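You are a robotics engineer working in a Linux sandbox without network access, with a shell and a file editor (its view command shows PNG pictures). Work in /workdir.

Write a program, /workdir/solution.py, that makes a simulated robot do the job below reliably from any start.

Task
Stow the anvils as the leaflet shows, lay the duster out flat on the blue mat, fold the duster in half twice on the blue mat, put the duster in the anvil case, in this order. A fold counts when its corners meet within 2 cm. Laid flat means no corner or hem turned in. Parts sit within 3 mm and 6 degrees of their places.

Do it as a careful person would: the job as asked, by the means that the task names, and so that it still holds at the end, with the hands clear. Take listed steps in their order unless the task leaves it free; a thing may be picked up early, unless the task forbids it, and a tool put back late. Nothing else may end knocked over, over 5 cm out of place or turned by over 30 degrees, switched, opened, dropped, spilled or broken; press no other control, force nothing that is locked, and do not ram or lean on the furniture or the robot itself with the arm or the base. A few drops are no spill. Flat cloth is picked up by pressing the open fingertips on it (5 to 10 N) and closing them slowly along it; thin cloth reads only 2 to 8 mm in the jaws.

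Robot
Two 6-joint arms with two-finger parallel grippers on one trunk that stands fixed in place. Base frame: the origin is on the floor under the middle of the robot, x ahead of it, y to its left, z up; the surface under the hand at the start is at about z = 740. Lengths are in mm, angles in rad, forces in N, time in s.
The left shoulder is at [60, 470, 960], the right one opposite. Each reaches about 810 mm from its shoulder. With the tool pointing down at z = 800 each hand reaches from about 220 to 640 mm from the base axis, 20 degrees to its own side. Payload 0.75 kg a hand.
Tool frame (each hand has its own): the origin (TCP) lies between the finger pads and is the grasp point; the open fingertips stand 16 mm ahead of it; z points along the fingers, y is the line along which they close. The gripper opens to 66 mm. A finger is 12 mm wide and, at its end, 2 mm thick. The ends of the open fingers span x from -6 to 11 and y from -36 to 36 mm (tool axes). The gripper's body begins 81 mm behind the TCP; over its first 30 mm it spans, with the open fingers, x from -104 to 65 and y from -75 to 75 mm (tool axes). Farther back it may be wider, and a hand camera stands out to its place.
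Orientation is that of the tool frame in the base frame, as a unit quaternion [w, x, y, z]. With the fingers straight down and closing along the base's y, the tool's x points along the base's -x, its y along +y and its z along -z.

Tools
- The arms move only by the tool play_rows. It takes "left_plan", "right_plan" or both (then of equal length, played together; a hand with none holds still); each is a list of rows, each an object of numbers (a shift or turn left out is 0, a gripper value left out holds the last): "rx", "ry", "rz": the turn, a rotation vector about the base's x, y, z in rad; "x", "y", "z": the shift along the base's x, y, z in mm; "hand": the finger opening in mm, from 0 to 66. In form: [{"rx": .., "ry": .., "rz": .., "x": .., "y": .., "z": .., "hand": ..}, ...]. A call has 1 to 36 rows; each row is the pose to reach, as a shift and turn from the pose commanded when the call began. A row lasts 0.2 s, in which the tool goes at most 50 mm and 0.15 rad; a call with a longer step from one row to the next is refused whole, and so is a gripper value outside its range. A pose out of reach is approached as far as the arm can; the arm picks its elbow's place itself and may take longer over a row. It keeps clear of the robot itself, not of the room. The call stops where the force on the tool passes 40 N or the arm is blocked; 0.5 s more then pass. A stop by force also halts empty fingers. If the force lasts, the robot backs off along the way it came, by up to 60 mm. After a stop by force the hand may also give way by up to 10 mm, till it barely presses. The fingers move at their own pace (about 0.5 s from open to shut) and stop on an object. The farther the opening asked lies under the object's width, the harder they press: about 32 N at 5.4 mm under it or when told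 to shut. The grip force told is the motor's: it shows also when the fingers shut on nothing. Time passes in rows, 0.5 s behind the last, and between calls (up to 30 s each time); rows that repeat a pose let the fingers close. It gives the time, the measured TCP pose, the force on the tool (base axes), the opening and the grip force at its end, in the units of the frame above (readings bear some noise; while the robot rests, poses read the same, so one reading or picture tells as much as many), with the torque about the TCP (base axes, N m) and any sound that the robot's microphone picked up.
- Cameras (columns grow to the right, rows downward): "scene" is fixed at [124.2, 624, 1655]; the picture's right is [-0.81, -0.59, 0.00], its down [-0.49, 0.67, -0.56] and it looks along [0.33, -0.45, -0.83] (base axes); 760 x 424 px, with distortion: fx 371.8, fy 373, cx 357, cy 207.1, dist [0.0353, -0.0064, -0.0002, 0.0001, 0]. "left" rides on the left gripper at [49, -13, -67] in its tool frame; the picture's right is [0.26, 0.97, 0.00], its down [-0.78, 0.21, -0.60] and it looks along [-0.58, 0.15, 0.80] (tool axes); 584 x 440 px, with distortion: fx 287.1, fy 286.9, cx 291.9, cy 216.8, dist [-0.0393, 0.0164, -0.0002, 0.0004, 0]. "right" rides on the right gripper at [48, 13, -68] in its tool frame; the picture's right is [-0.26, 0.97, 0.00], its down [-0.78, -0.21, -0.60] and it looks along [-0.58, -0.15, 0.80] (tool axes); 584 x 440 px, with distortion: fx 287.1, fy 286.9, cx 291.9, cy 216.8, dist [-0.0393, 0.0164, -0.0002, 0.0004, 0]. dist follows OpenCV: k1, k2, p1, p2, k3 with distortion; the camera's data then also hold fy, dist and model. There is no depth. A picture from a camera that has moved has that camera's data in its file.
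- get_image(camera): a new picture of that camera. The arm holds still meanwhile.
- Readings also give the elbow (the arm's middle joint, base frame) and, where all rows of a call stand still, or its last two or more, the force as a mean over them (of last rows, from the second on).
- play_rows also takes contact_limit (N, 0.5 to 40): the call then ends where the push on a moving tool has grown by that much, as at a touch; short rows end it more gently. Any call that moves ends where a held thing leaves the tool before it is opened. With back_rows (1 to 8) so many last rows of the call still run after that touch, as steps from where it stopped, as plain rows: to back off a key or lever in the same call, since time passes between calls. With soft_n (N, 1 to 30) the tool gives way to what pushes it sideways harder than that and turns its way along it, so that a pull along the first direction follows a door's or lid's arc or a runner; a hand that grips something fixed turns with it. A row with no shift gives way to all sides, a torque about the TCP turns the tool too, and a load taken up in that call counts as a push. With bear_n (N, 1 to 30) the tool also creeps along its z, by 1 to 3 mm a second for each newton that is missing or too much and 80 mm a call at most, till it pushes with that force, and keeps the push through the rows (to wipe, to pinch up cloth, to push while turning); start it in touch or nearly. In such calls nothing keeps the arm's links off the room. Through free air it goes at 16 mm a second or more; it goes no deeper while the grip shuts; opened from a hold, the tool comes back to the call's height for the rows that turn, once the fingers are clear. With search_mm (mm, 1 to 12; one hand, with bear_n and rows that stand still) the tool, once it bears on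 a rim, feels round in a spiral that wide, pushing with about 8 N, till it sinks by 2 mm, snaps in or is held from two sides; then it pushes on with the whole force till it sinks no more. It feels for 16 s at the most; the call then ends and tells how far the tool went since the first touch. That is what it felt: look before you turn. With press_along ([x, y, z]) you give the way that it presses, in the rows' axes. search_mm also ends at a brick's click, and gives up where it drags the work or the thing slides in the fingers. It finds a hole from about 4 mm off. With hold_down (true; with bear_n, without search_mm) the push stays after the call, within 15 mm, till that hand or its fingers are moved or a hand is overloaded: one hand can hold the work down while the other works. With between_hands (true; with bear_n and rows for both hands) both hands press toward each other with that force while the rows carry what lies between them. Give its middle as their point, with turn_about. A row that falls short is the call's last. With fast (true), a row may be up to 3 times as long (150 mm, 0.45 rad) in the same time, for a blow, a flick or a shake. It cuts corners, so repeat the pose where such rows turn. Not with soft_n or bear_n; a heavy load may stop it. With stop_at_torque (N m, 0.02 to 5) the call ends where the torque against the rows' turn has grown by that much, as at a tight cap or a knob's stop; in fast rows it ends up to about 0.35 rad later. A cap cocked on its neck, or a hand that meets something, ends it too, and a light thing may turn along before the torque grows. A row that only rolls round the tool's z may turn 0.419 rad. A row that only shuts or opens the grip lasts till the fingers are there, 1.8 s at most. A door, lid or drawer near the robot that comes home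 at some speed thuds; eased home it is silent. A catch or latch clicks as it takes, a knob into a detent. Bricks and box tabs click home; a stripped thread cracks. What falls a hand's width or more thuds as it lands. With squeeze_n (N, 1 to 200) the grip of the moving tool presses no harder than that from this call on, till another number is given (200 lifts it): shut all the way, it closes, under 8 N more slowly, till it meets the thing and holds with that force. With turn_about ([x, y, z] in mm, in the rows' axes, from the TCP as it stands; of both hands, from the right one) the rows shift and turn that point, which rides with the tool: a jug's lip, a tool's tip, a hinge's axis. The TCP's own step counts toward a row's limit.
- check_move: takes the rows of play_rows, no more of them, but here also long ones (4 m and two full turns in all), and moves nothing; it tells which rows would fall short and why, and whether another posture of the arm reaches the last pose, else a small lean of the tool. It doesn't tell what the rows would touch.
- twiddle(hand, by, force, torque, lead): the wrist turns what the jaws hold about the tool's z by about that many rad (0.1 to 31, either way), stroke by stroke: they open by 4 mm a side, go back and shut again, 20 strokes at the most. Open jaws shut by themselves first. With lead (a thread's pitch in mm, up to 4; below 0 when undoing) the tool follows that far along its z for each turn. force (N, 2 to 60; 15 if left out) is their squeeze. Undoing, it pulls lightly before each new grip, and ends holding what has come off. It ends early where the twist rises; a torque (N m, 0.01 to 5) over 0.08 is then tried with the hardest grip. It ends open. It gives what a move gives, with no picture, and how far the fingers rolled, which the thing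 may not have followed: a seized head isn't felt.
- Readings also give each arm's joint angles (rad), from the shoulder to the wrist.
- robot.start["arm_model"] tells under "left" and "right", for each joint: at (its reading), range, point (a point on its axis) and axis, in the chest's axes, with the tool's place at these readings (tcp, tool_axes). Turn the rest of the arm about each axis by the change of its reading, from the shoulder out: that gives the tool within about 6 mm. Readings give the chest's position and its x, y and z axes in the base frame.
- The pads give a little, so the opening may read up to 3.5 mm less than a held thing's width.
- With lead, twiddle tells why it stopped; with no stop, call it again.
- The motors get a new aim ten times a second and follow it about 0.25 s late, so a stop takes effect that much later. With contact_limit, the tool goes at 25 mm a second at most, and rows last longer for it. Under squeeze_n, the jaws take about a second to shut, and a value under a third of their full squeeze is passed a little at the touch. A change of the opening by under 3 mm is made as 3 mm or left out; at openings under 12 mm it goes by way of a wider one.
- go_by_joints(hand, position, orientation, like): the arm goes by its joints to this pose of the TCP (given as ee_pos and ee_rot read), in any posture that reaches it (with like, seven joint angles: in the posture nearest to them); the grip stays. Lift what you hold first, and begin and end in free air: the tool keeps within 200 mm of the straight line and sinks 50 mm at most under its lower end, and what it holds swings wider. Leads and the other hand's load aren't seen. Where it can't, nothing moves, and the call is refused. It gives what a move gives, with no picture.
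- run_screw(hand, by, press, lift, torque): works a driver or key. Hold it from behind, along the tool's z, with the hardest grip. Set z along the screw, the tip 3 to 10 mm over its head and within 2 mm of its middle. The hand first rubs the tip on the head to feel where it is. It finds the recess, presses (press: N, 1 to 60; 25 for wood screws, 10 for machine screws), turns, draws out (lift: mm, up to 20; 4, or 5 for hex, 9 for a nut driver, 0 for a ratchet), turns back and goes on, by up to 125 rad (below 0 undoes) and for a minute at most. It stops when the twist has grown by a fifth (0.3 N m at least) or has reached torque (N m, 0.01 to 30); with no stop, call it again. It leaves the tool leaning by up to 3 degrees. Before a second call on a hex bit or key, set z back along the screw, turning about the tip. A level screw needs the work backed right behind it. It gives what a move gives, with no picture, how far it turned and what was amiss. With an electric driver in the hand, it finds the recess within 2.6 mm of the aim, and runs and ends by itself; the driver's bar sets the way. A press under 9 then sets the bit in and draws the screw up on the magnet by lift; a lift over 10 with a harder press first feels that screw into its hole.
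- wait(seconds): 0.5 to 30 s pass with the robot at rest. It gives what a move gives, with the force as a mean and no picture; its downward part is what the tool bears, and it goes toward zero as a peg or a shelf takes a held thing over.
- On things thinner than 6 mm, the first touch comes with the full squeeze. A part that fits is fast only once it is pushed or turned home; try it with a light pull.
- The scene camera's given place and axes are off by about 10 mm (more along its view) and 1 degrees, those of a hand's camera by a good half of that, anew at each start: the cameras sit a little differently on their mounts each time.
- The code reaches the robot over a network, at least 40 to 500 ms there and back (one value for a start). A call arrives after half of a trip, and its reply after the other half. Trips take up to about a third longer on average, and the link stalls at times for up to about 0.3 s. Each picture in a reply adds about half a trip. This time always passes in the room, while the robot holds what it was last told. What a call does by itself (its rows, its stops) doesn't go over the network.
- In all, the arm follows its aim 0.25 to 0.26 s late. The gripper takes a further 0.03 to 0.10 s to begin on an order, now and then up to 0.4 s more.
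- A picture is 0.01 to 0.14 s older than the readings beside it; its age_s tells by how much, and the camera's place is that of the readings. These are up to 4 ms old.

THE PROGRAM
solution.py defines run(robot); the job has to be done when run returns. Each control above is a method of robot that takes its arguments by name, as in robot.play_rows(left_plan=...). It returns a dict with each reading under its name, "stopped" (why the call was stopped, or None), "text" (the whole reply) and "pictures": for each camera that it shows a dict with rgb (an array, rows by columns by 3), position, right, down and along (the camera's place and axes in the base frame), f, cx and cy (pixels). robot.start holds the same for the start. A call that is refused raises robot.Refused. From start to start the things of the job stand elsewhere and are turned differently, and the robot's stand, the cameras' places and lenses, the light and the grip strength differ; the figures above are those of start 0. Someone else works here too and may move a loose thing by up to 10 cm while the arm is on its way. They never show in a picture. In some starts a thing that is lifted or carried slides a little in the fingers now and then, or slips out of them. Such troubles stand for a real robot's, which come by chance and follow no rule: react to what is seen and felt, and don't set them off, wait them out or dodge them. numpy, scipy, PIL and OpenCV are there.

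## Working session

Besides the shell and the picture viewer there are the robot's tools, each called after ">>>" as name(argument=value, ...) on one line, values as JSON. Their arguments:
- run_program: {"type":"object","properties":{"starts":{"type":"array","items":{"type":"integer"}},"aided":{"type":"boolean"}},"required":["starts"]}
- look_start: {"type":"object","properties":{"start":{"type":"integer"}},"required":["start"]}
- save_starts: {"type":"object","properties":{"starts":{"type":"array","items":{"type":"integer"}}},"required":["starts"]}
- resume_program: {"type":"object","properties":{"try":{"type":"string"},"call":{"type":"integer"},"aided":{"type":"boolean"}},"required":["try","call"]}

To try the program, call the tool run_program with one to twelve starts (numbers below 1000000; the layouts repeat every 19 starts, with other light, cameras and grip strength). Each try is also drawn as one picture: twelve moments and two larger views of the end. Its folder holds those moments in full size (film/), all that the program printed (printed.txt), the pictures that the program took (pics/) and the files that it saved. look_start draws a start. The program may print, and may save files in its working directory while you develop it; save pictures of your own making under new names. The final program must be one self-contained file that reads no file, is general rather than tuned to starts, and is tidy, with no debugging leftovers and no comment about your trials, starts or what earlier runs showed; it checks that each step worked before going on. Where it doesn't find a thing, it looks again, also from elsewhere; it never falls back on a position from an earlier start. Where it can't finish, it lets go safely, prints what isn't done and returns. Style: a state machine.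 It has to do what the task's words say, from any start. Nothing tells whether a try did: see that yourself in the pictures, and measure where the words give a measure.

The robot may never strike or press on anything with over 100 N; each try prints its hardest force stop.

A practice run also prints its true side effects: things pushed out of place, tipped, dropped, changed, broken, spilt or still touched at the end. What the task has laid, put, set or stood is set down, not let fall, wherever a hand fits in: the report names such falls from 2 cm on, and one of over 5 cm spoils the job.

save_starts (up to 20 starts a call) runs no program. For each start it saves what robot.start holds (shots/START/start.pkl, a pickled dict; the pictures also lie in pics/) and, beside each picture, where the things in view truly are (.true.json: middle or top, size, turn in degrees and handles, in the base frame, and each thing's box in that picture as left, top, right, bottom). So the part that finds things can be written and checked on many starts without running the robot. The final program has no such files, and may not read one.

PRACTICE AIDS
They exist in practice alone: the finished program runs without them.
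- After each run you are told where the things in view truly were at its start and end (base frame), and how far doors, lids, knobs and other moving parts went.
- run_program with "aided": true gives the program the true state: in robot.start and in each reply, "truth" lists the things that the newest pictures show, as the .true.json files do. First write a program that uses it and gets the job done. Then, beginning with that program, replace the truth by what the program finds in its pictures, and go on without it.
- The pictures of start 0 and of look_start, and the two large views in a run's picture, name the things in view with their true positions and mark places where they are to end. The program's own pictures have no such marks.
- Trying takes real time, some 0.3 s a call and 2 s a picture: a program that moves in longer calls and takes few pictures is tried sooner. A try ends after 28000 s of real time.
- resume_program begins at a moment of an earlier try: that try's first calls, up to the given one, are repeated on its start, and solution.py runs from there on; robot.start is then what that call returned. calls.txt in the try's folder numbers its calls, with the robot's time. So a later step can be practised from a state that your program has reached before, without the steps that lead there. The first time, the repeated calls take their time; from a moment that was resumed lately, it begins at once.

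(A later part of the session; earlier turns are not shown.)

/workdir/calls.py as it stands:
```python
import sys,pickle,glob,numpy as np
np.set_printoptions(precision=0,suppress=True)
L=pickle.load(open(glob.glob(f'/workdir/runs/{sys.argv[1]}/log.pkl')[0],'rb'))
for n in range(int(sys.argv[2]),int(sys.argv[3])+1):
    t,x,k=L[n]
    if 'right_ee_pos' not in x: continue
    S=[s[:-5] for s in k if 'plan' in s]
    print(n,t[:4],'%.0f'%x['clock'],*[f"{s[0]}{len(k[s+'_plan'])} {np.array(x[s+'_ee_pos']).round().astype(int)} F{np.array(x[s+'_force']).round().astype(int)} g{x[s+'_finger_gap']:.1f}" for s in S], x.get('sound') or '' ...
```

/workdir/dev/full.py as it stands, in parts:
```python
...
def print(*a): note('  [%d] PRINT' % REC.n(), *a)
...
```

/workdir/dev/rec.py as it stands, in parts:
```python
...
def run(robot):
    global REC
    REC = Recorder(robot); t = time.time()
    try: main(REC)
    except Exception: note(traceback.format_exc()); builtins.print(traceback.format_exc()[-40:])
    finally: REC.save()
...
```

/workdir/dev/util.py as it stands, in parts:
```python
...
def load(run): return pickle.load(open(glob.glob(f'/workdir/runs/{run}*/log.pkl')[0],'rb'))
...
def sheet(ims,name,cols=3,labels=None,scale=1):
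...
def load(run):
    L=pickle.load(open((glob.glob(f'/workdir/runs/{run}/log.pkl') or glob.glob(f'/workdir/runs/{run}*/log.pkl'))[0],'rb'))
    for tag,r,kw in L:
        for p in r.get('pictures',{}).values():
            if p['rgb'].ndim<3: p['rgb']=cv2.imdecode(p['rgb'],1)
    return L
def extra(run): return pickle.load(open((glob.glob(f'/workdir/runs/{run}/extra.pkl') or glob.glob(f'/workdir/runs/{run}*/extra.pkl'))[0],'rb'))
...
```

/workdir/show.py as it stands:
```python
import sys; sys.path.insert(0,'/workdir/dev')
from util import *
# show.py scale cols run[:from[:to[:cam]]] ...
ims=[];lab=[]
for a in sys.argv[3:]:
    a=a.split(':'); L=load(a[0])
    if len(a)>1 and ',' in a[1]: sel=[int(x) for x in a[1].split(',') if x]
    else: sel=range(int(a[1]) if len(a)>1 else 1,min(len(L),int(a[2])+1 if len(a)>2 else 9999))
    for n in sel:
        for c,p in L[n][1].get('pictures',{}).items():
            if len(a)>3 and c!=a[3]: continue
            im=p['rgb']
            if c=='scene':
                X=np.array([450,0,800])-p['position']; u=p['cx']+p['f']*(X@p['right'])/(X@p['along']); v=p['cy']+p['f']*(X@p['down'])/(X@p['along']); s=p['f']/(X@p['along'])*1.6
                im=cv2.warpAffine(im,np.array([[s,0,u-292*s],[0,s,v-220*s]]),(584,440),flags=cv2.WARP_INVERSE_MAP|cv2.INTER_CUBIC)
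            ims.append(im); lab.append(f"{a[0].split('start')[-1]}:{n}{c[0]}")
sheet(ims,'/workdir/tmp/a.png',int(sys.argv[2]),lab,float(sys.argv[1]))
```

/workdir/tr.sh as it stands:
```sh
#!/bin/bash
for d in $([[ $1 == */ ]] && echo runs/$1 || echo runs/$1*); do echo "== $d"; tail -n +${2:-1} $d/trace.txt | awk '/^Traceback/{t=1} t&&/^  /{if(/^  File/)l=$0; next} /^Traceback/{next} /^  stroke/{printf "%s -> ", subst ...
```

>>> run_program(starts=[0,1,2,3,4,5,6,9,11,12,16,17], aided=true)

```text
start 0: the program ran to its end; ended at 277 s after 136 calls; force stops 0; side effects: none; picture: runs/043_start0/film.png
truly, at the start (base frame, mm): flat anvil middle [343.0, 333.0, 760.0], turned -102.0 degrees; vee anvil middle [315.0, 492.0, 763.0], turned 25.0 degrees; ball anvil middle [454.0, 553.0, 765.0], turned -93.0 degrees; spot anvil middle [284.0, 243.0, 767.0], turned -85.0 degrees; duster middle [484.0, -240.0, 741.0], its own corners [[300.0, -336.0, 741.0], [569.0, -420.0, 742.0], [658.0, -151.0, 743.0], [390.0, -67.0, 743.0]], 100% lying open; blue mat top [485.0, 25.0, 742.0], turned -90.0 degrees; anvil case top [488.0, 345.0, 748.0], turned -90.0 degrees; anvil case middle [525.0, 345.0, 760.0], turned -90.0 degrees
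truly, at the end (base frame, mm): flat anvil middle [343.0, 333.0, 760.0], turned -102.0 degrees; vee anvil middle [315.0, 492.0, 763.0], turned 25.0 degrees; ball anvil middle [454.0, 553.0, 765.0], turned -93.0 degrees; spot anvil middle [284.0, 243.0, 767.0], turned -85.0 degrees; duster middle [459.0, 88.0, 743.0], its own corners [[306.0, -52.0, 743.0], [586.0, -61.0, 744.0], [604.0, 219.0, 743.0], [330.0, 229.0, 743.0]], 100% lying open; anvil case top [488.0, 345.0, 748.0], turned -90.0 degrees; anvil case middle [525.0, 345.0, 760.0], turned -90.0 degrees

start 1: the program ran to its end; ended at 258 s after 123 calls; force stops 0; side effects: none; picture: runs/043_start1/film.png
truly, at the start (base frame, mm): flat anvil middle [389.0, 484.0, 760.0], turned -168.0 degrees; vee anvil middle [293.0, 381.0, 763.0], turned -87.0 degrees; ball anvil middle [297.0, 320.0, 765.0], turned -93.0 degrees; spot anvil middle [302.0, 257.0, 767.0], turned 33.0 degrees; duster middle [490.0, -375.0, 734.0], its own corners [[356.0, -469.0, 668.0], [636.0, -471.0, 688.0], [619.0, -232.0, 741.0], [338.0, -255.0, 741.0]], 86% lying open; blue mat top [485.0, -25.0, 742.0], turned -90.0 degrees; anvil case top [488.0, 295.0, 748.0], turned -90.0 degrees; anvil case middle [525.0, 295.0, 760.0], turned -90.0 degrees; brass test panel middle [697.0, 630.0, 810.0], turned -90.0 degrees; red terminal nut middle [620.0, 645.0, 751.0], turned 90.0 degrees
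truly, at the end (base frame, mm): flat anvil middle [389.0, 484.0, 760.0], turned -168.0 degrees; vee anvil middle [293.0, 381.0, 763.0], turned -87.0 degrees; ball anvil middle [297.0, 320.0, 765.0], turned -93.0 degrees; spot anvil middle [302.0, 257.0, 767.0], turned 33.0 degrees; duster middle [420.0, 34.0, 747.0], its own corners [[285.0, -93.0, 743.0], [566.0, -70.0, 744.0], [529.0, 39.0, 749.0], [303.0, 41.0, 743.0]], 67% lying open; blue mat top [485.0, -25.0, 742.0], turned -90.0 degrees; anvil case top [488.0, 295.0, 748.0], turned -90.0 degrees; anvil case middle [525.0, 295.0, 760.0], turned -90.0 degrees

start 2: the program ran to its end; ended at 310 s after 120 calls; force stops 0; side effects: none; picture: runs/043_start2/film.png
truly, at the start (base frame, mm): flat anvil middle [375.0, 476.0, 760.0], turned 47.0 degrees; vee anvil middle [310.0, 388.0, 763.0], turned 111.0 degrees; ball anvil middle [336.0, 327.0, 765.0], turned -102.0 degrees; spot anvil middle [309.0, 252.0, 767.0], turned 49.0 degrees; duster middle [557.0, -354.0, 739.0], its own corners [[395.0, -478.0, 727.0], [673.0, -474.0, 687.0], [713.0, -237.0, 741.0], [434.0, -202.0, 743.0]], 98% lying open; blue mat top [485.0, -25.0, 742.0], turned -90.0 degrees; anvil case top [488.0, 295.0, 748.0], turned -90.0 degrees; anvil case middle [525.0, 295.0, 760.0], turned -90.0 degrees
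truly, at the end (base frame, mm): flat anvil middle [375.0, 476.0, 760.0], turned 47.0 degrees; vee anvil middle [310.0, 388.0, 763.0], turned 111.0 degrees; ball anvil middle [336.0, 327.0, 765.0], turned -102.0 degrees; spot anvil middle [309.0, 252.0, 767.0], turned 49.0 degrees; duster middle [490.0, 306.0, 760.0], its own corners [[433.0, 221.0, 755.0], [430.0, 297.0, 749.0], [434.0, 235.0, 749.0], [436.0, 229.0, 749.0]], 24% lying open; blue mat top [485.0, -25.0, 742.0], turned -90.0 degrees; anvil case top [488.0, 295.0, 748.0], turned -90.0 degrees; anvil case middle [525.0, 295.0, 760.0], turned -90.0 degrees

start 3: the program ran to its end; ended at 266 s after 122 calls; force stops 0; side effects: none; picture: runs/043_start3/film.png
truly, at the start (base frame, mm): flat anvil middle [303.0, 350.0, 760.0], turned -96.0 degrees; vee anvil middle [337.0, 555.0, 763.0], turned -157.0 degrees; ball anvil middle [510.0, 568.0, 765.0], turned 74.0 degrees; spot anvil middle [321.0, 433.0, 767.0], turned -15.0 degrees; duster middle [546.0, -207.0, 741.0], its own corners [[472.0, -396.0, 723.0], [729.0, -286.0, 742.0], [618.0, -25.0, 743.0], [361.0, -139.0, 741.0]], 100% lying open; blue mat top [485.0, 75.0, 742.0], turned -90.0 degrees; anvil case top [488.0, 395.0, 748.0], turned -90.0 degrees; anvil case middle [525.0, 395.0, 760.0], turned -90.0 degrees
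truly, at the end (base frame, mm): flat anvil middle [303.0, 350.0, 760.0], turned -96.0 degrees; vee anvil middle [337.0, 555.0, 763.0], turned -157.0 degrees; ball anvil middle [510.0, 568.0, 765.0], turned 74.0 degrees; spot anvil middle [321.0, 433.0, 767.0], turned -15.0 degrees; duster middle [498.0, 395.0, 759.0], its own corners [[425.0, 325.0, 762.0], [476.0, 319.0, 751.0], [435.0, 340.0, 751.0], [449.0, 336.0, 749.0]], 26% lying open; blue mat top [485.0, 75.0, 742.0], turned -90.0 degrees; anvil case top [488.0, 395.0, 748.0], turned -90.0 degrees; anvil case middle [525.0, 395.0, 760.0], turned -90.0 degrees

start 4: the program ran to its end; ended at 322 s after 147 calls; force stops 0; side effects: none; picture: runs/043_start4/film.png
truly, at the start (base frame, mm): flat anvil middle [436.0, 460.0, 760.0], turned 37.0 degrees; vee anvil middle [289.0, 445.0, 763.0], turned -110.0 degrees; ball anvil middle [347.0, 379.0, 765.0], turned 53.0 degrees; spot anvil middle [327.0, 255.0, 767.0], turned 136.0 degrees; duster middle [493.0, -366.0, 736.0], its own corners [[322.0, -475.0, 722.0], [598.0, -470.0, 666.0], [658.0, -262.0, 741.0], [381.0, -207.0, 744.0]], 92% lying open; blue mat top [485.0, -25.0, 742.0], turned -90.0 degrees; anvil case top [488.0, 295.0, 748.0], turned -90.0 degrees; anvil case middle [525.0, 295.0, 760.0], turned -90.0 degrees
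truly, at the end (base frame, mm): flat anvil middle [436.0, 460.0, 760.0], turned 37.0 degrees; vee anvil middle [289.0, 445.0, 763.0], turned -110.0 degrees; ball anvil middle [347.0, 379.0, 765.0], turned 53.0 degrees; spot anvil middle [327.0, 255.0, 767.0], turned 136.0 degrees; duster middle [444.0, -62.0, 745.0], its own corners [[304.0, -197.0, 743.0], [585.0, -187.0, 744.0], [575.0, 71.0, 743.0], [295.0, 44.0, 743.0]], 92% lying open; blue mat top [485.0, -25.0, 742.0], turned -90.0 degrees; anvil case top [488.0, 295.0, 748.0], turned -90.0 degrees; anvil case middle [525.0, 295.0, 760.0], turned -90.0 degrees

start 5: the program ran to its end; ended at 280 s after 113 calls; force stops 0; side effects: none; picture: runs/043_start5/film.png
truly, at the start (base frame, mm): flat anvil middle [332.0, 171.0, 760.0], turned -62.0 degrees; vee anvil middle [402.0, 380.0, 763.0], turned 86.0 degrees; ball anvil middle [464.0, 398.0, 765.0], turned 91.0 degrees; spot anvil middle [292.0, 108.0, 767.0], turned -96.0 degrees; duster middle [427.0, -396.0, 741.0], its own corners [[284.0, -545.0, 741.0], [565.0, -539.0, 742.0], [565.0, -256.0, 743.0], [284.0, -261.0, 743.0]], 100% lying open; blue mat top [485.0, -125.0, 742.0], turned -90.0 degrees; anvil case top [488.0, 195.0, 748.0], turned -90.0 degrees; anvil case middle [525.0, 195.0, 760.0], turned -90.0 degrees; leaflet middle [801.0, 82.0, 873.0], turned -88.0 degrees
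truly, at the end (base frame, mm): flat anvil middle [332.0, 171.0, 760.0], turned -62.0 degrees; vee anvil middle [402.0, 380.0, 763.0], turned 86.0 degrees; ball anvil middle [464.0, 398.0, 765.0], turned 91.0 degrees; spot anvil middle [292.0, 108.0, 767.0], turned -96.0 degrees; duster middle [492.0, 207.0, 760.0], its own corners [[441.0, 119.0, 752.0], [445.0, 184.0, 749.0], [446.0, 127.0, 749.0], [444.0, 125.0, 749.0]], 25% lying open; blue mat top [485.0, -125.0, 742.0], turned -90.0 degrees; anvil case top [488.0, 195.0, 748.0], turned -90.0 degrees; anvil case middle [525.0, 195.0, 760.0], turned -90.0 degrees

start 6: the program ran to its end; ended at 276 s after 136 calls; force stops 0; side effects: none; picture: runs/043_start6/film.png
truly, at the start (base frame, mm): flat anvil middle [343.0, 164.0, 760.0], turned -93.0 degrees; vee anvil middle [349.0, 400.0, 763.0], turned 170.0 degrees; ball anvil middle [328.0, 241.0, 765.0], turned -102.0 degrees; spot anvil middle [299.0, 110.0, 767.0], turned -85.0 degrees; duster middle [524.0, -404.0, 741.0], its own corners [[336.0, -491.0, 741.0], [600.0, -587.0, 734.0], [702.0, -324.0, 741.0], [439.0, -227.0, 743.0]], 100% lying open; blue mat top [485.0, -125.0, 742.0], turned -90.0 degrees; anvil case top [488.0, 195.0, 748.0], turned -90.0 degrees; anvil case middle [525.0, 195.0, 760.0], turned -90.0 degrees
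truly, at the end (base frame, mm): flat anvil middle [343.0, 164.0, 760.0], turned -93.0 degrees; vee anvil middle [349.0, 400.0, 763.0], turned 170.0 degrees; ball anvil middle [328.0, 241.0, 765.0], turned -102.0 degrees; spot anvil middle [299.0, 110.0, 767.0], turned -85.0 degrees; duster middle [503.0, 156.0, 767.0], its own corners [[424.0, 138.0, 768.0], [600.0, 82.0, 777.0], [581.0, 68.0, 767.0], [440.0, 148.0, 749.0]], 31% lying open; blue mat top [485.0, -125.0, 742.0], turned -90.0 degrees; anvil case top [488.0, 195.0, 748.0], turned -90.0 degrees; anvil case middle [525.0, 195.0, 760.0], turned -90.0 degrees

start 9: the program ran to its end; ended at 264 s after 123 calls; force stops 0; side effects: none; picture: runs/043_start9/film.png
truly, at the start (base frame, mm): flat anvil middle [342.0, 278.0, 760.0], turned -99.0 degrees; vee anvil middle [309.0, 382.0, 763.0], turned 5.0 degrees; ball anvil middle [470.0, 454.0, 765.0], turned 21.0 degrees; spot anvil middle [347.0, 214.0, 767.0], turned -99.0 degrees; duster middle [445.0, -344.0, 740.0], its own corners [[287.0, -476.0, 734.0], [566.0, -481.0, 705.0], [597.0, -221.0, 744.0], [317.0, -195.0, 743.0]], 100% lying open; blue mat top [485.0, -25.0, 742.0], turned -90.0 degrees; anvil case top [488.0, 295.0, 748.0], turned -90.0 degrees; anvil case middle [525.0, 295.0, 760.0], turned -90.0 degrees
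truly, at the end (base frame, mm): flat anvil middle [342.0, 278.0, 760.0], turned -99.0 degrees; vee anvil middle [309.0, 382.0, 763.0], turned 5.0 degrees; ball anvil middle [470.0, 454.0, 765.0], turned 21.0 degrees; spot anvil middle [347.0, 214.0, 767.0], turned -99.0 degrees; duster middle [495.0, 305.0, 760.0], its own corners [[440.0, 235.0, 756.0], [437.0, 265.0, 749.0], [440.0, 227.0, 749.0], [439.0, 234.0, 750.0]], 23% lying open; blue mat top [485.0, -25.0, 742.0], turned -90.0 degrees; anvil case top [488.0, 295.0, 748.0], turned -90.0 degrees; anvil case middle [525.0, 295.0, 760.0], turned -90.0 degrees

start 11: the program ran to its end; ended at 304 s after 147 calls; force stops 0; side effects: none; picture: runs/043_start11/film.png
truly, at the start (base frame, mm): flat anvil middle [415.0, 562.0, 760.0], turned 56.0 degrees; vee anvil middle [343.0, 468.0, 763.0], turned -107.0 degrees; ball anvil middle [346.0, 268.0, 765.0], turned 86.0 degrees; spot anvil middle [280.0, 283.0, 767.0], turned 21.0 degrees; duster middle [440.0, -310.0, 738.0], its own corners [[270.0, -426.0, 729.0], [547.0, -422.0, 675.0], [602.0, -202.0, 741.0], [325.0, -152.0, 743.0]], 96% lying open; blue mat top [485.0, 25.0, 742.0], turned -90.0 degrees; anvil case top [488.0, 345.0, 748.0], turned -90.0 degrees; anvil case middle [525.0, 345.0, 760.0], turned -90.0 degrees; brass test panel middle [697.0, 680.0, 810.0], turned -90.0 degrees; red terminal nut middle [620.0, 695.0, 751.0], turned 90.0 degrees; end cap middle [560.0, 730.0, 749.0], turned 90.0 degrees
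truly, at the end (base frame, mm): flat anvil middle [415.0, 562.0, 760.0], turned 56.0 degrees; vee anvil middle [343.0, 468.0, 763.0], turned -107.0 degrees; ball anvil middle [346.0, 268.0, 765.0], turned 86.0 degrees; spot anvil middle [280.0, 283.0, 767.0], turned 21.0 degrees; duster middle [444.0, 33.0, 744.0], its own corners [[300.0, -35.0, 743.0], [575.0, -33.0, 746.0], [575.0, -29.0, 744.0], [316.0, -33.0, 743.0]], 50% lying open; blue mat top [485.0, 25.0, 742.0], turned -90.0 degrees; anvil case top [488.0, 345.0, 748.0], turned -90.0 degrees; anvil case middle [525.0, 345.0, 760.0], turned -90.0 degrees

start 12: the program ran to its end; ended at 238 s after 97 calls; force stops 0; side effects: none; picture: runs/043_start12/film.png
truly, at the start (base frame, mm): flat anvil middle [311.0, 203.0, 760.0], turned -113.0 degrees; vee anvil middle [361.0, 377.0, 763.0], turned -47.0 degrees; ball anvil middle [484.0, 415.0, 765.0], turned 87.0 degrees; spot anvil middle [315.0, 99.0, 767.0], turned -71.0 degrees; duster middle [481.0, -409.0, 741.0], its own corners [[334.0, -554.0, 741.0], [616.0, -556.0, 742.0], [623.0, -273.0, 743.0], [341.0, -270.0, 743.0]], 100% lying open; blue mat top [485.0, -125.0, 742.0], turned -90.0 degrees; anvil case top [488.0, 195.0, 748.0], turned -90.0 degrees; anvil case middle [525.0, 195.0, 760.0], turned -90.0 degrees
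truly, at the end (base frame, mm): flat anvil middle [311.0, 203.0, 760.0], turned -113.0 degrees; vee anvil middle [361.0, 377.0, 763.0], turned -47.0 degrees; ball anvil middle [484.0, 415.0, 765.0], turned 87.0 degrees; spot anvil middle [315.0, 99.0, 767.0], turned -71.0 degrees; duster middle [507.0, 222.0, 776.0], its own corners [[500.0, 143.0, 749.0], [522.0, 214.0, 750.0], [489.0, 162.0, 749.0], [486.0, 190.0, 749.0]], 19% lying open; blue mat top [485.0, -125.0, 742.0], turned -90.0 degrees; anvil case top [488.0, 195.0, 748.0], turned -90.0 degrees; anvil case middle [525.0, 195.0, 760.0], turned -90.0 degrees

start 16: the program ran to its end; ended at 316 s after 154 calls; force stops 0; side effects: none; picture: runs/043_start16/film.png
truly, at the start (base frame, mm): flat anvil middle [348.0, 309.0, 760.0], turned -92.0 degrees; vee anvil middle [470.0, 465.0, 763.0], turned -107.0 degrees; ball anvil middle [310.0, 400.0, 765.0], turned -49.0 degrees; spot anvil middle [354.0, 219.0, 767.0], turned -111.0 degrees; duster middle [484.0, -308.0, 741.0], its own corners [[316.0, -428.0, 741.0], [594.0, -475.0, 741.0], [645.0, -196.0, 743.0], [368.0, -149.0, 743.0]], 100% lying open; blue mat top [485.0, -25.0, 742.0], turned -90.0 degrees; anvil case top [488.0, 295.0, 748.0], turned -90.0 degrees; anvil case middle [525.0, 295.0, 760.0], turned -90.0 degrees
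truly, at the end (base frame, mm): duster middle [444.0, -58.0, 743.0], its own corners [[300.0, -202.0, 743.0], [581.0, -203.0, 744.0], [584.0, 75.0, 743.0], [303.0, 80.0, 743.0]], 100% lying open; blue mat top [485.0, -25.0, 742.0], turned -90.0 degrees; anvil case top [488.0, 295.0, 748.0], turned -90.0 degrees; anvil case middle [525.0, 295.0, 760.0], turned -90.0 degrees

start 17: the program ran to its end; ended at 332 s after 143 calls; force stops 0; side effects: none; picture: runs/043_start17/film.png
truly, at the start (base frame, mm): flat anvil middle [307.0, 267.0, 760.0], turned -108.0 degrees; vee anvil middle [317.0, 395.0, 763.0], turned 34.0 degrees; ball anvil middle [460.0, 499.0, 765.0], turned -53.0 degrees; spot anvil middle [298.0, 194.0, 767.0], turned 86.0 degrees; duster middle [494.0, -379.0, 733.0], its own corners [[318.0, -471.0, 713.0], [590.0, -468.0, 644.0], [664.0, -286.0, 741.0], [390.0, -219.0, 744.0]], 86% lying open; blue mat top [485.0, -25.0, 742.0], turned -90.0 degrees; anvil case top [488.0, 295.0, 748.0], turned -90.0 degrees; anvil case middle [525.0, 295.0, 760.0], turned -90.0 degrees
truly, at the end (base frame, mm): flat anvil middle [307.0, 267.0, 760.0], turned -108.0 degrees; vee anvil middle [317.0, 395.0, 763.0], turned 34.0 degrees; ball anvil middle [460.0, 499.0, 765.0], turned -53.0 degrees; spot anvil middle [298.0, 194.0, 767.0], turned 86.0 degrees; duster middle [493.0, 304.0, 760.0], its own corners [[433.0, 226.0, 753.0], [431.0, 311.0, 749.0], [434.0, 232.0, 749.0], [433.0, 226.0, 750.0]], 24% lying open; blue mat top [485.0, -25.0, 742.0], turned -90.0 degrees; anvil case top [488.0, 295.0, 748.0], turned -90.0 degrees; anvil case middle [525.0, 295.0, 760.0], turned -90.0 degrees
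```

```bash
cd /workdir && cat > tf.sh <<'E'
#!/bin/bash
# trace without the towing lines (only the last flat check)
for d in runs/$1*; do ./tr.sh ${d#runs/}/ ${2:-1} 200 | awk '/^==/{next} / flat \[/{f=$0; sub(/.*-> /,"",f); n++; next} {if(f){print "x" n, f; f=""}; print} END{if(f)print "x" n, f}' | sed 's/ slid.*//; s/PRINT //; s/_fold//; s/DCB-A//' | cut -c1-${3:-130}; done
E
chmod +x tf.sh; sed -i 's#for d in runs/$1\*; do#for d in $([[ $1 == */ ]] \&\& echo runs/$1 || echo runs/$1*); do#' tr.sh; ./tf.sh 043
```

```text
layout 0 off=30
x7 75 flat [282 278 283 281] [398 396] 76.5 [438 62] -3 top 0 
 [85] play_rows stopped in row 3 (left hand): the held thing left the tool; the commanded pose is now the measured one
 [85] Hitch in fold_once: stopped in row 3 (left hand): the held thing left the tool; the commanded pose is now the measured one
85 let_go check_flat
x9 98 flat [278 279 272 280] [398 385] 74.3 [439 71] -1 top 11 
l [120 124] 27@43 c4 -> [106] CLOSE {'left case': 9}
102 smooth_duster check_flat
x10 107 flat [281 279 273 279] [400 386] 74.3 [442 73] -2 top 12 
l [120 124] 25@43 c4 -> [115] CLOSE {'left case': 8}
111 smooth_duster check_flat
x11 116 flat [278 280 273 282] [401 387] 74.4 [448 76] -4 top 12 
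l [121 124] 25@41 c4 -> [126] CLOSE {'left case': 9}
120 smooth_duster check_flat
x12 127 flat [283 280 269 279] [403 383] 73.9 [463 91] -3 top 14 
l [-141 -110] 22@-138 c4 -> 131 smooth_duster check_flat
 [135] Stopped: the step check_flat doesn't succeed.
layout 1
x1 9 flat [230 281 211 275] [350 359] 62.3 [485 -355] 1 top 1 
 pinched 66.1 [-224 -220 -69] [56 -222 -32] [26 11 -1] [-249 2 -1]
14 lift_corner check_flat
x5 49 flat [252 253 241 280] [370 356] 63.7 [490 -260] 16 top 21 
53 smooth_duster tow_duster
x6 57 flat [156 279 215 279] [327 340] 54.6 [457 -167] 4 top 22 
61 smooth_duster tow_duster
x7 66 flat [206 191 203 184] [268 287] 43.8 [464 -46] 5 top 24 
l [78 122] 90@55 c30 -> 71 smooth_duster check_flat
x8 76 flat [205 189 206 185] [268 287] 43.6 [464 -45] 5 top 22 
l [78 122] 90@55 c30 -> 81 smooth_duster check_flat
x9 86 flat [202 190 207 186] [272 284] 43.5 [466 -44] 7 top 33 
l [78 122] 90@55 c30 -> 91 smooth_duster check_flat
x10 96 flat [196 187 201 185] [272 272] 42.2 [473 -37] 7 top 23 
l [76 122] 90@54 c30 -> 101 smooth_duster check_flat
x11 106 flat [193 192 199 173] [272 262] 40.8 [479 -28] 10 top 24 
l [-78 122] 90@141 c30 -> 109 smooth_duster check_flat
x12 114 flat [149 275 202 281] [327 329] 51.2 [420 10] -1 top 25 
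118 smooth_duster tow_duster
l [121 122] 10@64 c27 -> [122] Stopped: the step check_flat doesn't succeed.
layout 11
x9 86 flat [281 278 283 281] [398 395] 76.5 [434 69] 0 top 0 
 pinched l1.9 r2.2 [-1 8] [1 -3]
 hangs l1.9 r2.2 [-5 -1 -6] [-2 -2 0]
104 first [137 285 141 283] [326 306] 38.0 [444 37] 1 D-A [-6 -8] C-B [-4 -6] 
 [116] play_rows stopped in row 5 (left hand): the held thing left the tool; the commanded pose is now the measured one
 [116] Hitch in fold_twice: stopped in row 5 (left hand): the held thing left the tool; the commanded pose is now the measured one
116 let_go check_first
117 first [131 271 141 282] [320 296] 36.2 [442 38] 0 D-A [-11 -2] C-B [-7 -2] 
 [130] play_rows stopped in row 3 (left hand): the held thing left the tool; the commanded pose is now the measured one
 [130] Hitch in fold_twice: stopped in row 3 (left hand): the held thing left the tool; the commanded pose is now the measured one
130 let_go check_first
131 first [136 262 141 276] [315 290] 35.6 [441 38] 1 D-A [-15 -1] C-B [-5 -3] 
 [144] play_rows stopped in row 3 (right hand): the held thing left the tool; the commanded pose is now the measured one
 [144] Hitch in fold_twice: stopped in row 3 (right hand): the held thing left the tool; the commanded pose is now the measured on
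 [144] Stopped: stopped in row 3 (right hand): the held thing left the tool; the commanded pose is now the measured one.
layout 12 off=70 crease=22
x4 39 flat [280 279 282 281] [402 392] 76.2 [431 -91] -0 top 3 
 [48] CLOSE {'left platform': 0}
 pinched r2.5 l7.5 [-3 12] [-2 -1]
 hangs r2.5 l2.1 [-7 -3 -9] [-5 -7 -5]
 [55] CLOSE {'left platform': 6}
57 first [140 283 142 281] [324 305] 38.0 [446 -105] -0 D-A [-12 -5] C-B [-10 -16] 
 pinched r3.6 l3.6 [-27 -11] [-7 2]
 hangs r2.5 l2.0 [-32 -29 26] [-34 -11 9]
74 second [137 122 162 128] [182 206] 20.9 [439 -0] 0  [-9 16 4] [-28 34 0] [-28 31 2] MAX 44 
 pinched 6.1 [-13 -60 14] [-43 -40 -5] [-22 -30 17] [-11 -73 -4]
 hangs 4.4 [20 -92 -145] [-44 -23 -184] [10 -43 -14] [6 -60 -55]
92 stowed [91 164 83 127] [174 163] 16.8 [525 223] 27  [14 -47 0] [36 24 1] [3 -28 0] MAX 74 
layout 16
x7 75 flat [279 279 283 280] [397 396] 75.9 [444 -60] -0 top 0 
 [90] play_rows stopped in row 5 (left hand): the held thing left the tool; the commanded pose is now the measured one
 [90] Hitch in fold_once: stopped in row 5 (left hand): the held thing left the tool; the commanded pose is now the measured one
90 let_go check_flat
x8 91 flat [264 280 262 282] [386 383] 71.8 [447 -60] 0 top 13 
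r [119 -105] 42@-43 c4 -> 99 smooth_duster check_flat
x10 114 flat [275 280 283 281] [395 397] 75.6 [449 -61] -0 top 2 
 [128] play_rows stopped in row 4 (right hand): the held thing left the tool; the commanded pose is now the measured one
 [128] Hitch in fold_once: stopped in row 4 (right hand): the held thing left the tool; the commanded pose is now the measured one
128 let_go check_flat
x11 129 flat [266 280 268 282] [388 387] 72.7 [451 -62] -0 top 12 
r [123 -107] 38@-44 c6 -> 137 smooth_duster check_flat
x12 143 flat [283 277 281 280] [395 398] 75.8 [469 -87] 1 top 3 
l [-121 121] 30@122 c5 -> [153] Stopped: the step check_flat doesn't succeed.
layout 17 off=30
x1 9 flat [183 281 252 293] [381 334] 61.7 [498 -342] -10 top 1 
 pinched 65.9 [-102 -236 -18] [169 -231 -94] [240 -43 -1] [-19 8 15]
14 lift_corner check_flat
x8 84 flat [281 277 283 277] [393 397] 75.7 [452 -76] -1 top 5 
 pinched r2.0 l2.0 [-2 11] [-0 -1]
 hangs r2.0 l2.0 [-7 -7 -7] [-2 -5 0]
107 first [139 285 142 282] [325 308] 38.0 [447 -97] 2 D-A [-5 -7] C-B [-3 -8] 
 pinched r4.7 l3.9 [-0 4] [6 11]
 hangs r4.3 l2.0 [-20 1 1] [-39 7 -1]
123 second [137 129 141 142] [190 198] 18.9 [448 -1] -1  [-1 4 3] [10 2 -2] [2 2 -1] MAX 12 
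 pinched 6.2 [-7 -26 9] [-21 -14 1] [-5 -27 -2] [-8 -30 6]
 hangs 6.2 [-8 -26 7] [-42 -33 -193] [-7 -27 -4] [-9 -31 4]
140 stowed [135 138 140 129] [207 175] 18.8 [501 305] 0  [0 0 3] [-3 85 -1] [1 6 -1] MAX 85 
layout 2 off=30 crease=22
x6 61 flat [280 279 283 279] [398 394] 75.8 [430 -62] -2 top 0 
 pinched r2.3 l2.3 [-3 5] [-1 -1]
 hangs r2.3 l2.3 [-8 -16 -8] [-1 -2 3]
80 first [138 285 142 283] [325 308] 38.0 [437 -98] 1 D-A [-4 -9] C-B [-3 -4] 
 pinched r6.1 l2.3 [-5 1] [5 -2]
 hangs r3.5 l2.0 [-26 -7 1] [-30 -8 -6]
97 second [140 123 144 144] [195 194] 19.1 [449 -1] 0  [-3 -8 1] [12 -1 -2] [-0 4 -2] MAX 17 
 pinched 4.1 [-5 -26 39] [-15 -25 -3] [-3 -19 -1] [-10 -22 11]
 hangs 3.8 [-5 -27 38] [-48 -37 -201] [-4 -18 -2] [-11 -22 10]
115 stowed [132 147 134 130] [209 173] 19.0 [488 302] 11  [-3 -8 6] [-6 68 0] [-2 6 0] MAX 76 
layout 3 crease=22
x6 65 flat [281 279 283 281] [399 396] 76.5 [429 77] -0 top 0 
 pinched l2.1 r2.1 [-3 8] [-1 3]
 hangs l2.1 r2.1 [-5 -2 -3] [-2 -3 0]
83 first [135 285 141 283] [325 308] 38.1 [439 34] -0 D-A [-6 -8] C-B [-4 -6] 
 pinched r1.8 l2.1 [4 -5] [12 -3]
 hangs r1.8 l1.8 [-23 -1 1] [-30 5 -12]
101 second [134 131 146 140] [193 197] 19.2 [444 40] -2  [-7 4 2] [-7 21 0] [-2 8 1] MAX 22 
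 pinched 3.5 [2 -4 32] [-25 -12 0] [-0 -5 8] [5 -11 6]
 hangs 3.5 [1 -5 33] [-32 -96 -208] [0 -6 9] [5 -12 8]
119 stowed [132 163 129 145] [213 190] 20.1 [496 392] 4  [-24 -11 13] [27 -17 2] [-14 4 2] MAX 53 
layout 4 off=70
x12 131 flat [282 279 283 280] [398 396] 76.0 [439 -63] 1 top 0 
 [143] play_rows stopped in row 7 (right hand): the held thing left the tool; the commanded pose is now the measured one
 [143] Hitch in fold_once: stopped in row 7 (right hand): the held thing left the tool; the commanded pose is now the measured one
143 let_go check_flat
 [144] Stopped: the step check_flat doesn't succeed.
layout 5 off=30
x6 57 flat [281 278 282 280] [400 393] 76.0 [441 -92] -1 top 2 
 [66] CLOSE {'left platform': 4}
 pinched r2.2 l8.3 [-4 1] [-3 -3]
 hangs r2.2 l2.2 [-5 -2 -7] [-3 -2 1]
 [74] CLOSE {'left platform': 2}
76 first [138 281 142 285] [324 307] 38.1 [442 -106] 1 D-A [-5 -7] C-B [-3 -1] 
 pinched r6.1 l2.1 [-4 6] [5 -1]
 hangs r3.4 l2.1 [-36 -9 -1] [-37 -18 -5]
92 second [139 129 149 145] [197 201] 19.4 [449 -8] 0  [-3 -8 2] [12 5 -2] [3 1 -1] MAX 20 
 pinched 6.2 [-7 -27 10] [-26 -18 -7] [-1 -21 -2] [-3 -22 7]
 hangs 6.1 [-8 -28 9] [-33 -31 -211] [-2 -21 -3] [-3 -22 5]
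108 stowed [116 134 144 132] [201 168] 19.7 [498 204] 11  [-3 -6 3] [1 59 0] [2 2 0] MAX 65 
layout 6 crease=22
x5 52 flat [280 277 284 280] [398 395] 76.3 [427 -114] -7 top 0 
l [122 122] 40@89 c5 -> [61] CLOSE {'left case': 9}
x6 62 flat [282 277 281 281] [401 392] 75.7 [441 -92] 0 top 5 
 [71] CLOSE {'left platform': 4}
 pinched r2.0 l2.0 [-4 11] [1 1]
 hangs r2.0 l2.0 [-4 -2 -8] [-0 -2 2]
 [78] CLOSE {'left platform': 1}
80 first [138 284 142 284] [325 308] 37.9 [441 -105] -1 D-A [-4 -7] C-B [-2 -3] 
 [90] play_rows stopped in row 1 (right hand): the held thing left the tool; the commanded pose is now the measured one
 [90] Hitch in fold_twice: stopped in row 1 (right hand): the held thing left the tool; the commanded pose is now the measured one
90 let_go check_first
91 first [140 276 142 280] [320 302] 37.2 [439 -105] -0 D-A [-5 -5] C-B [-2 -3] 
 pinched r3.4 l2.4 [-4 0] [3 -1]
 hangs r3.4 l2.0 [-21 -3 2] [-25 -8 -5]
111 second [140 123 135 143] [200 182] 18.1 [451 -13] 4  [-1 -8 -1] [16 -4 -1] [1 7 -1] MAX 19 
 pinched 4.4 [-3 -1 7] [-9 -25 -5] [-11 -5 -4] [-3 -2 -4]
 hangs 2.4 [-1 -1 9] [69 -148 -181] [51 -155 -194] [-1 -1 -3]
131 stowed [228 46 203 157] [202 258] 24.8 [525 160] 23  [-16 -10 19] [160 -66 28] [141 -80 18] MAX 185 
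layout 9 off=30
x3 26 flat [283 274 225 282] [397 353] 68.7 [459 -200] -15 top 20 
l [-121 121] 72@125 c48 -> 30 smooth_duster check_flat
x6 56 flat [280 277 269 283] [402 381] 73.9 [444 -95] 2 top 14 
61 smooth_duster tow_duster
x7 67 flat [281 278 282 278] [397 394] 76.0 [434 -68] -3 top 3 
 pinched r2.0 l2.2 [-4 11] [-1 -1]
 hangs r2.0 l2.2 [-8 -16 -8] [-3 -1 0]
86 first [139 285 143 284] [328 307] 38.2 [444 -102] 0 D-A [-6 -8] C-B [-5 -7] 
 pinched r7.3 l2.4 [-1 8] [10 14]
 hangs r2.2 l2.2 [-31 7 2] [-42 6 -7]
103 second [132 131 138 144] [189 196] 18.9 [444 -2] -2  [-6 3 2] [9 -6 -3] [-4 -7 -3] MAX 18 
 pinched 7.7 [-8 -15 15] [-24 -23 -8] [-13 -27 -4] [-12 -21 1]
 hangs 6.6 [-9 -16 15] [-27 -46 -207] [-11 -29 -4] [-11 -22 2]
120 stowed [129 119 148 137] [193 184] 18.1 [509 297] 4  [1 1 6] [-2 31 -1] [1 -7 -1] MAX 38 
```

```bash
cd /workdir && cat > lastpics.py <<'E'
import sys; sys.path.insert(0,'/workdir/dev')
from util import *
# lastpics.py scale cam i,j,k run... : i-th pictures of a camera (negative from the end)
ims=[];lab=[];I=[int(i) for i in sys.argv[3].split(',')]
for r in sys.argv[4:]:
    L=load(r); K=[n for n,l in enumerate(L) if sys.argv[2] in l[1].get('pictures',{})]
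    for i in I: ims.append(L[K[i]][1]['pictures'][sys.argv[2]]['rgb'][0:330,92:492]); lab.append(f"{r.split('start')[-1]}:{K[i]}")
sheet(ims,'/workdir/tmp/a.png',len(I) if len(I)>2 else 4,lab,float(sys.argv[1]))
E
python lastpics.py 0.85 left -5,-4,-3,-2,-1 043_start17 043_start2 043_start5 043_start3; python calls.py 043_start17 127 132; python calls.py 043_start5 96 101
```

```text
127 play 298 l15 [393 -42 808] F[-4  5  2] g55.8 
129 play 301 l7 [392 -41 760] F[-7 11  6] g56.2 
130 play 302 l1 [392 -42 760] F[ 6 -8 10] g56.2 
131 play 305 l12 [415 -45 765] F[  7 -11   0] g6.2 
96 play 244 l15 [392 -50 806] F[-11  17   2] g56.0 
98 play 247 l7 [394 -51 763] F[  7 -11   9] g56.0 
99 play 250 l12 [418 -52 768] F[-6  8 -1] g6.2 
```

View /workdir/tmp/a.png

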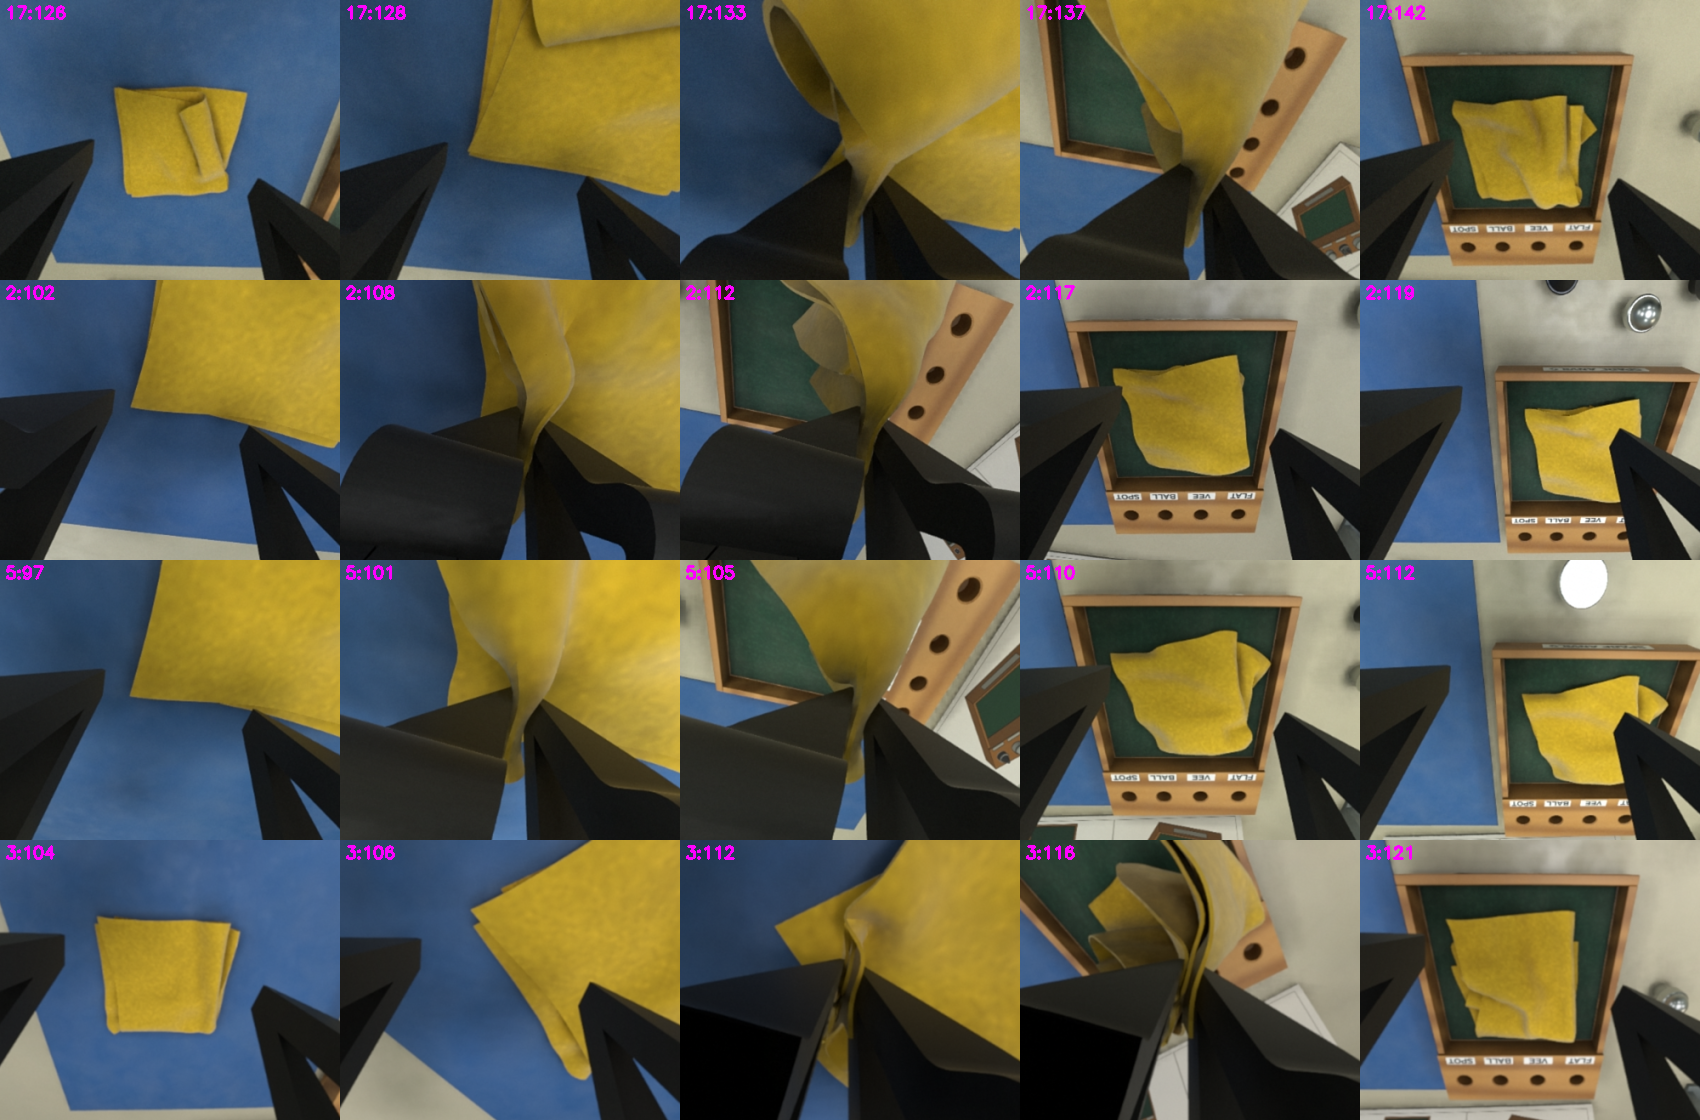

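```bash
cd /workdir && ./tr.sh 043_start1/ 4 | head -8; python - <<'E'
import sys; sys.path.insert(0,'/workdir/dev')
from util import *
print([k for k in extra('043_start1') if isinstance(k,int)][:20])
E
python top.py 220 1.2 7 043_start{2,3,5,6,9,12,17}:second; cp tmp/a.png tmp/b.png; python show.py 0.45 7 043_start1:16:62:right; python -c "
import cv2,numpy as np
a,b=cv2.imread('tmp/a.png'),cv2.imread('tmp/b.png'); w=max(a.shape[1],b.shape[1]); cv2.imwrite('tmp/a.png',np.vstack([np.pad(i,((0,0),(0,w-i.shape[1]),(0,0))) for i in (b,a)]))"
```

```text
== runs/043_start1/
14 lift_corner check_flat
25 flat [259 265 264 284] [388 369] 67.7 [516 -306] 23 top 23 
r [36 122] 10@113 c28 -> 33 flat [265 254 263 283] [389 364] 67.3 [516 -299] 26 top 23 
r [36 122] 10@105 c24 -> 41 flat [268 253 246 280] [383 356] 66.4 [514 -285] 26 top 25 
r [-36 122] 50@115 c19 -> 49 flat [252 253 241 280] [370 356] 63.7 [490 -260] 16 top 21 
53 smooth_duster tow_duster
r [-36 121] 150@103 c18 -> 57 flat [156 279 215 279] [327 340] 54.6 [457 -167] 4 top 22 
[0, 2, 4, 6, 9, 12, 14, 16, 27, 29, 35, 37, 43, 45, 51, 53, 59, 61, 69, 71]
```

View /workdir/tmp/a.png

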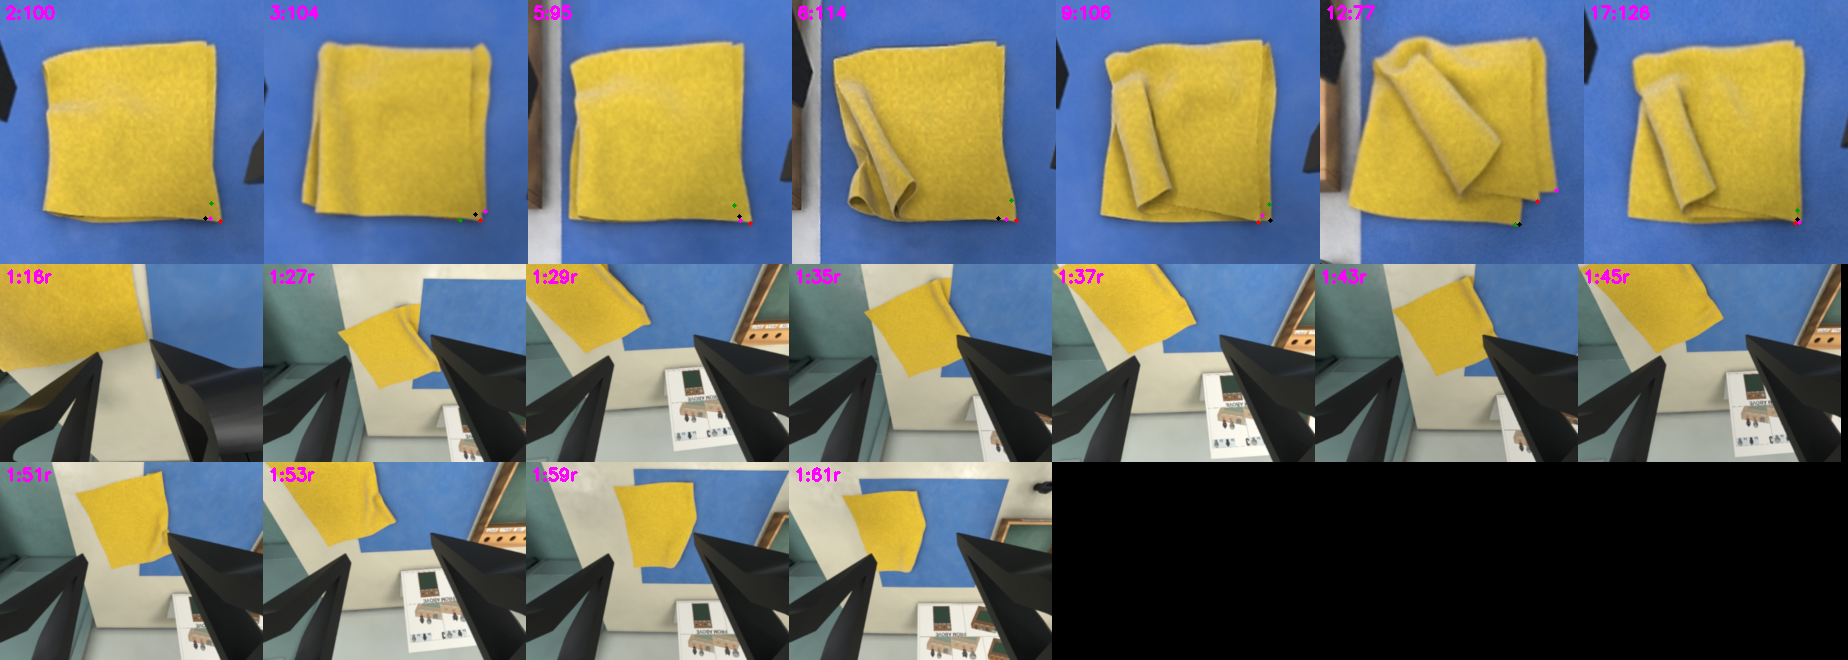

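```bash
cd /workdir && for s in 4 11 17 9; do ./tr.sh 043_start$s/ | grep " flat " | sed -E 's/ flat \[[^]]*\] / /; s/ [0-9]+\.[0-9] / /; s/-> [0-9]+/>/; s/ top / t/' ; echo; done
```

```text
9 [384 345] [486 -342] -9 t0 
r [-132 132] 60@72 c66 > [402 356] [468 -311] -27 t0 
r [-36 121] 100@64 c43 > [402 394] [508 -248] -33 t0 
l [-122 122] 100@94 c17 > [402 396] [484 -151] -37 t0 
l [-122 122] 110@126 c12 > [400 398] [481 -143] -36 t0 
l [-121 121] 80@132 c12 > [400 397] [451 -72] -26 t0 
l [-121 121] 20@154 c11 > [400 397] [440 -55] -22 t0 
r [122 -121] 100@-33 c9 > [399 397] [502 -127] -9 t0 
l [-122 122] 100@153 c4 > [398 396] [501 -127] -9 t0 
l [-122 121] 100@153 c5 > [399 396] [500 -126] -9 t0 
l [-122 121] 90@153 c5 > [399 397] [474 -98] -5 t0 
l [-122 122] 50@157 c4 > [398 396] [439 -63] 1 t0 

9 [400 353] [437 -288] -11 t0 
r [-132 132] 30@74 c177 > [403 353] [430 -267] -20 t0 
r [-73 122] 20@65 c137 > [397 363] [433 -251] -24 t0 
r [0 122] 70@60 c98 > [402 394] [471 -210] -24 t0 
r [-73 121] 30@73 c26 > [401 395] [470 -178] -31 t0 
l [-36 122] 80@66 c28 > [400 395] [493 -108] -34 t0 
l [-122 122] 110@146 c14 > [401 396] [452 -34] -19 t0 
l [121 122] 80@72 c10 > [401 392] [494 9] -8 t4 
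l [-122 121] 90@150 c6 > [398 395] [434 69] 0 t0 

9 [381 334] [498 -342] -10 t1 
23 [399 357] [461 -300] -30 t5 
r [-36 121] 90@67 c53 > [399 394] [500 -237] -31 t5 
l [-121 122] 40@72 c26 > [399 398] [490 -205] -37 t5 
l [-122 121] 130@113 c25 > [397 399] [456 -85] -31 t5 
r [122 -73] 90@-26 c14 > [397 398] [516 -144] -18 t5 
l [-121 122] 80@150 c8 > [394 397] [500 -124] -14 t5 
l [-122 122] 100@165 c8 > [393 397] [452 -76] -1 t5 

9 [401 372] [441 -343] -7 t0 
r [-121 122] 20@108 c52 > [401 375] [429 -329] -11 t0 
r [-0 122] 150@80 c48 > [397 353] [459 -200] -15 t20 
36 [399 396] [430 -163] -10 t2 
r [-121 121] 40@177 c15 > [397 395] [404 -144] -1 t1 
l [121 122] 70@59 c11 > [402 381] [444 -95] 2 t14 
l [-73 121] 40@90 c4 > [397 394] [434 -68] -3 t3 
```

```bash
cd /workdir && python calls.py 043_start4 91 131 | grep -v "g6[56]" | cut -c1-70
```

```text
93 play 196 l15 [404  10 808] F[-9 11  1] g0.0 
94 play 198 l7 [403  10 760] F[-5  7  7] g0.0 
95 play 202 l14 [307  60 758] F[  7 -10  -5] g0.0 
96 play 204 l5 [305  58 809] F[ 0  0 -7] g0.0 
105 play 226 l15 [403  11 808] F[-10  13   2] g0.0 
106 play 228 l7 [401  10 760] F[-3  2  6] g0.0 
107 play 232 l14 [308  62 759] F[  8 -10  -4] g0.0 
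108 play 233 l5 [303  61 809] F[ 0  1 -6] g0.0 
117 play 255 l15 [403   9 807] F[-10  12   2] g0.0 
118 play 258 l7 [401  11 760] F[-7  9  6] g0.0 
119 play 261 l13 [313  56 758] F[  7 -11  -5] g0.0 
120 play 262 l5 [311  54 810] F[ 0 -1 -6] g0.0 
127 play 280 l14 [366  30 807] F[-8  9  2] g0.0 
128 play 282 l7 [365  31 760] F[-1  1  5] g0.0 
129 play 283 l1 [365  31 760] F[-2  2 10] g0.0 
130 play 286 l9 [314  54 760] F[  8 -11  -2] g0.0 
131 play 288 l5 [308  52 809] F[ 0  0 -6] g0.0 
```

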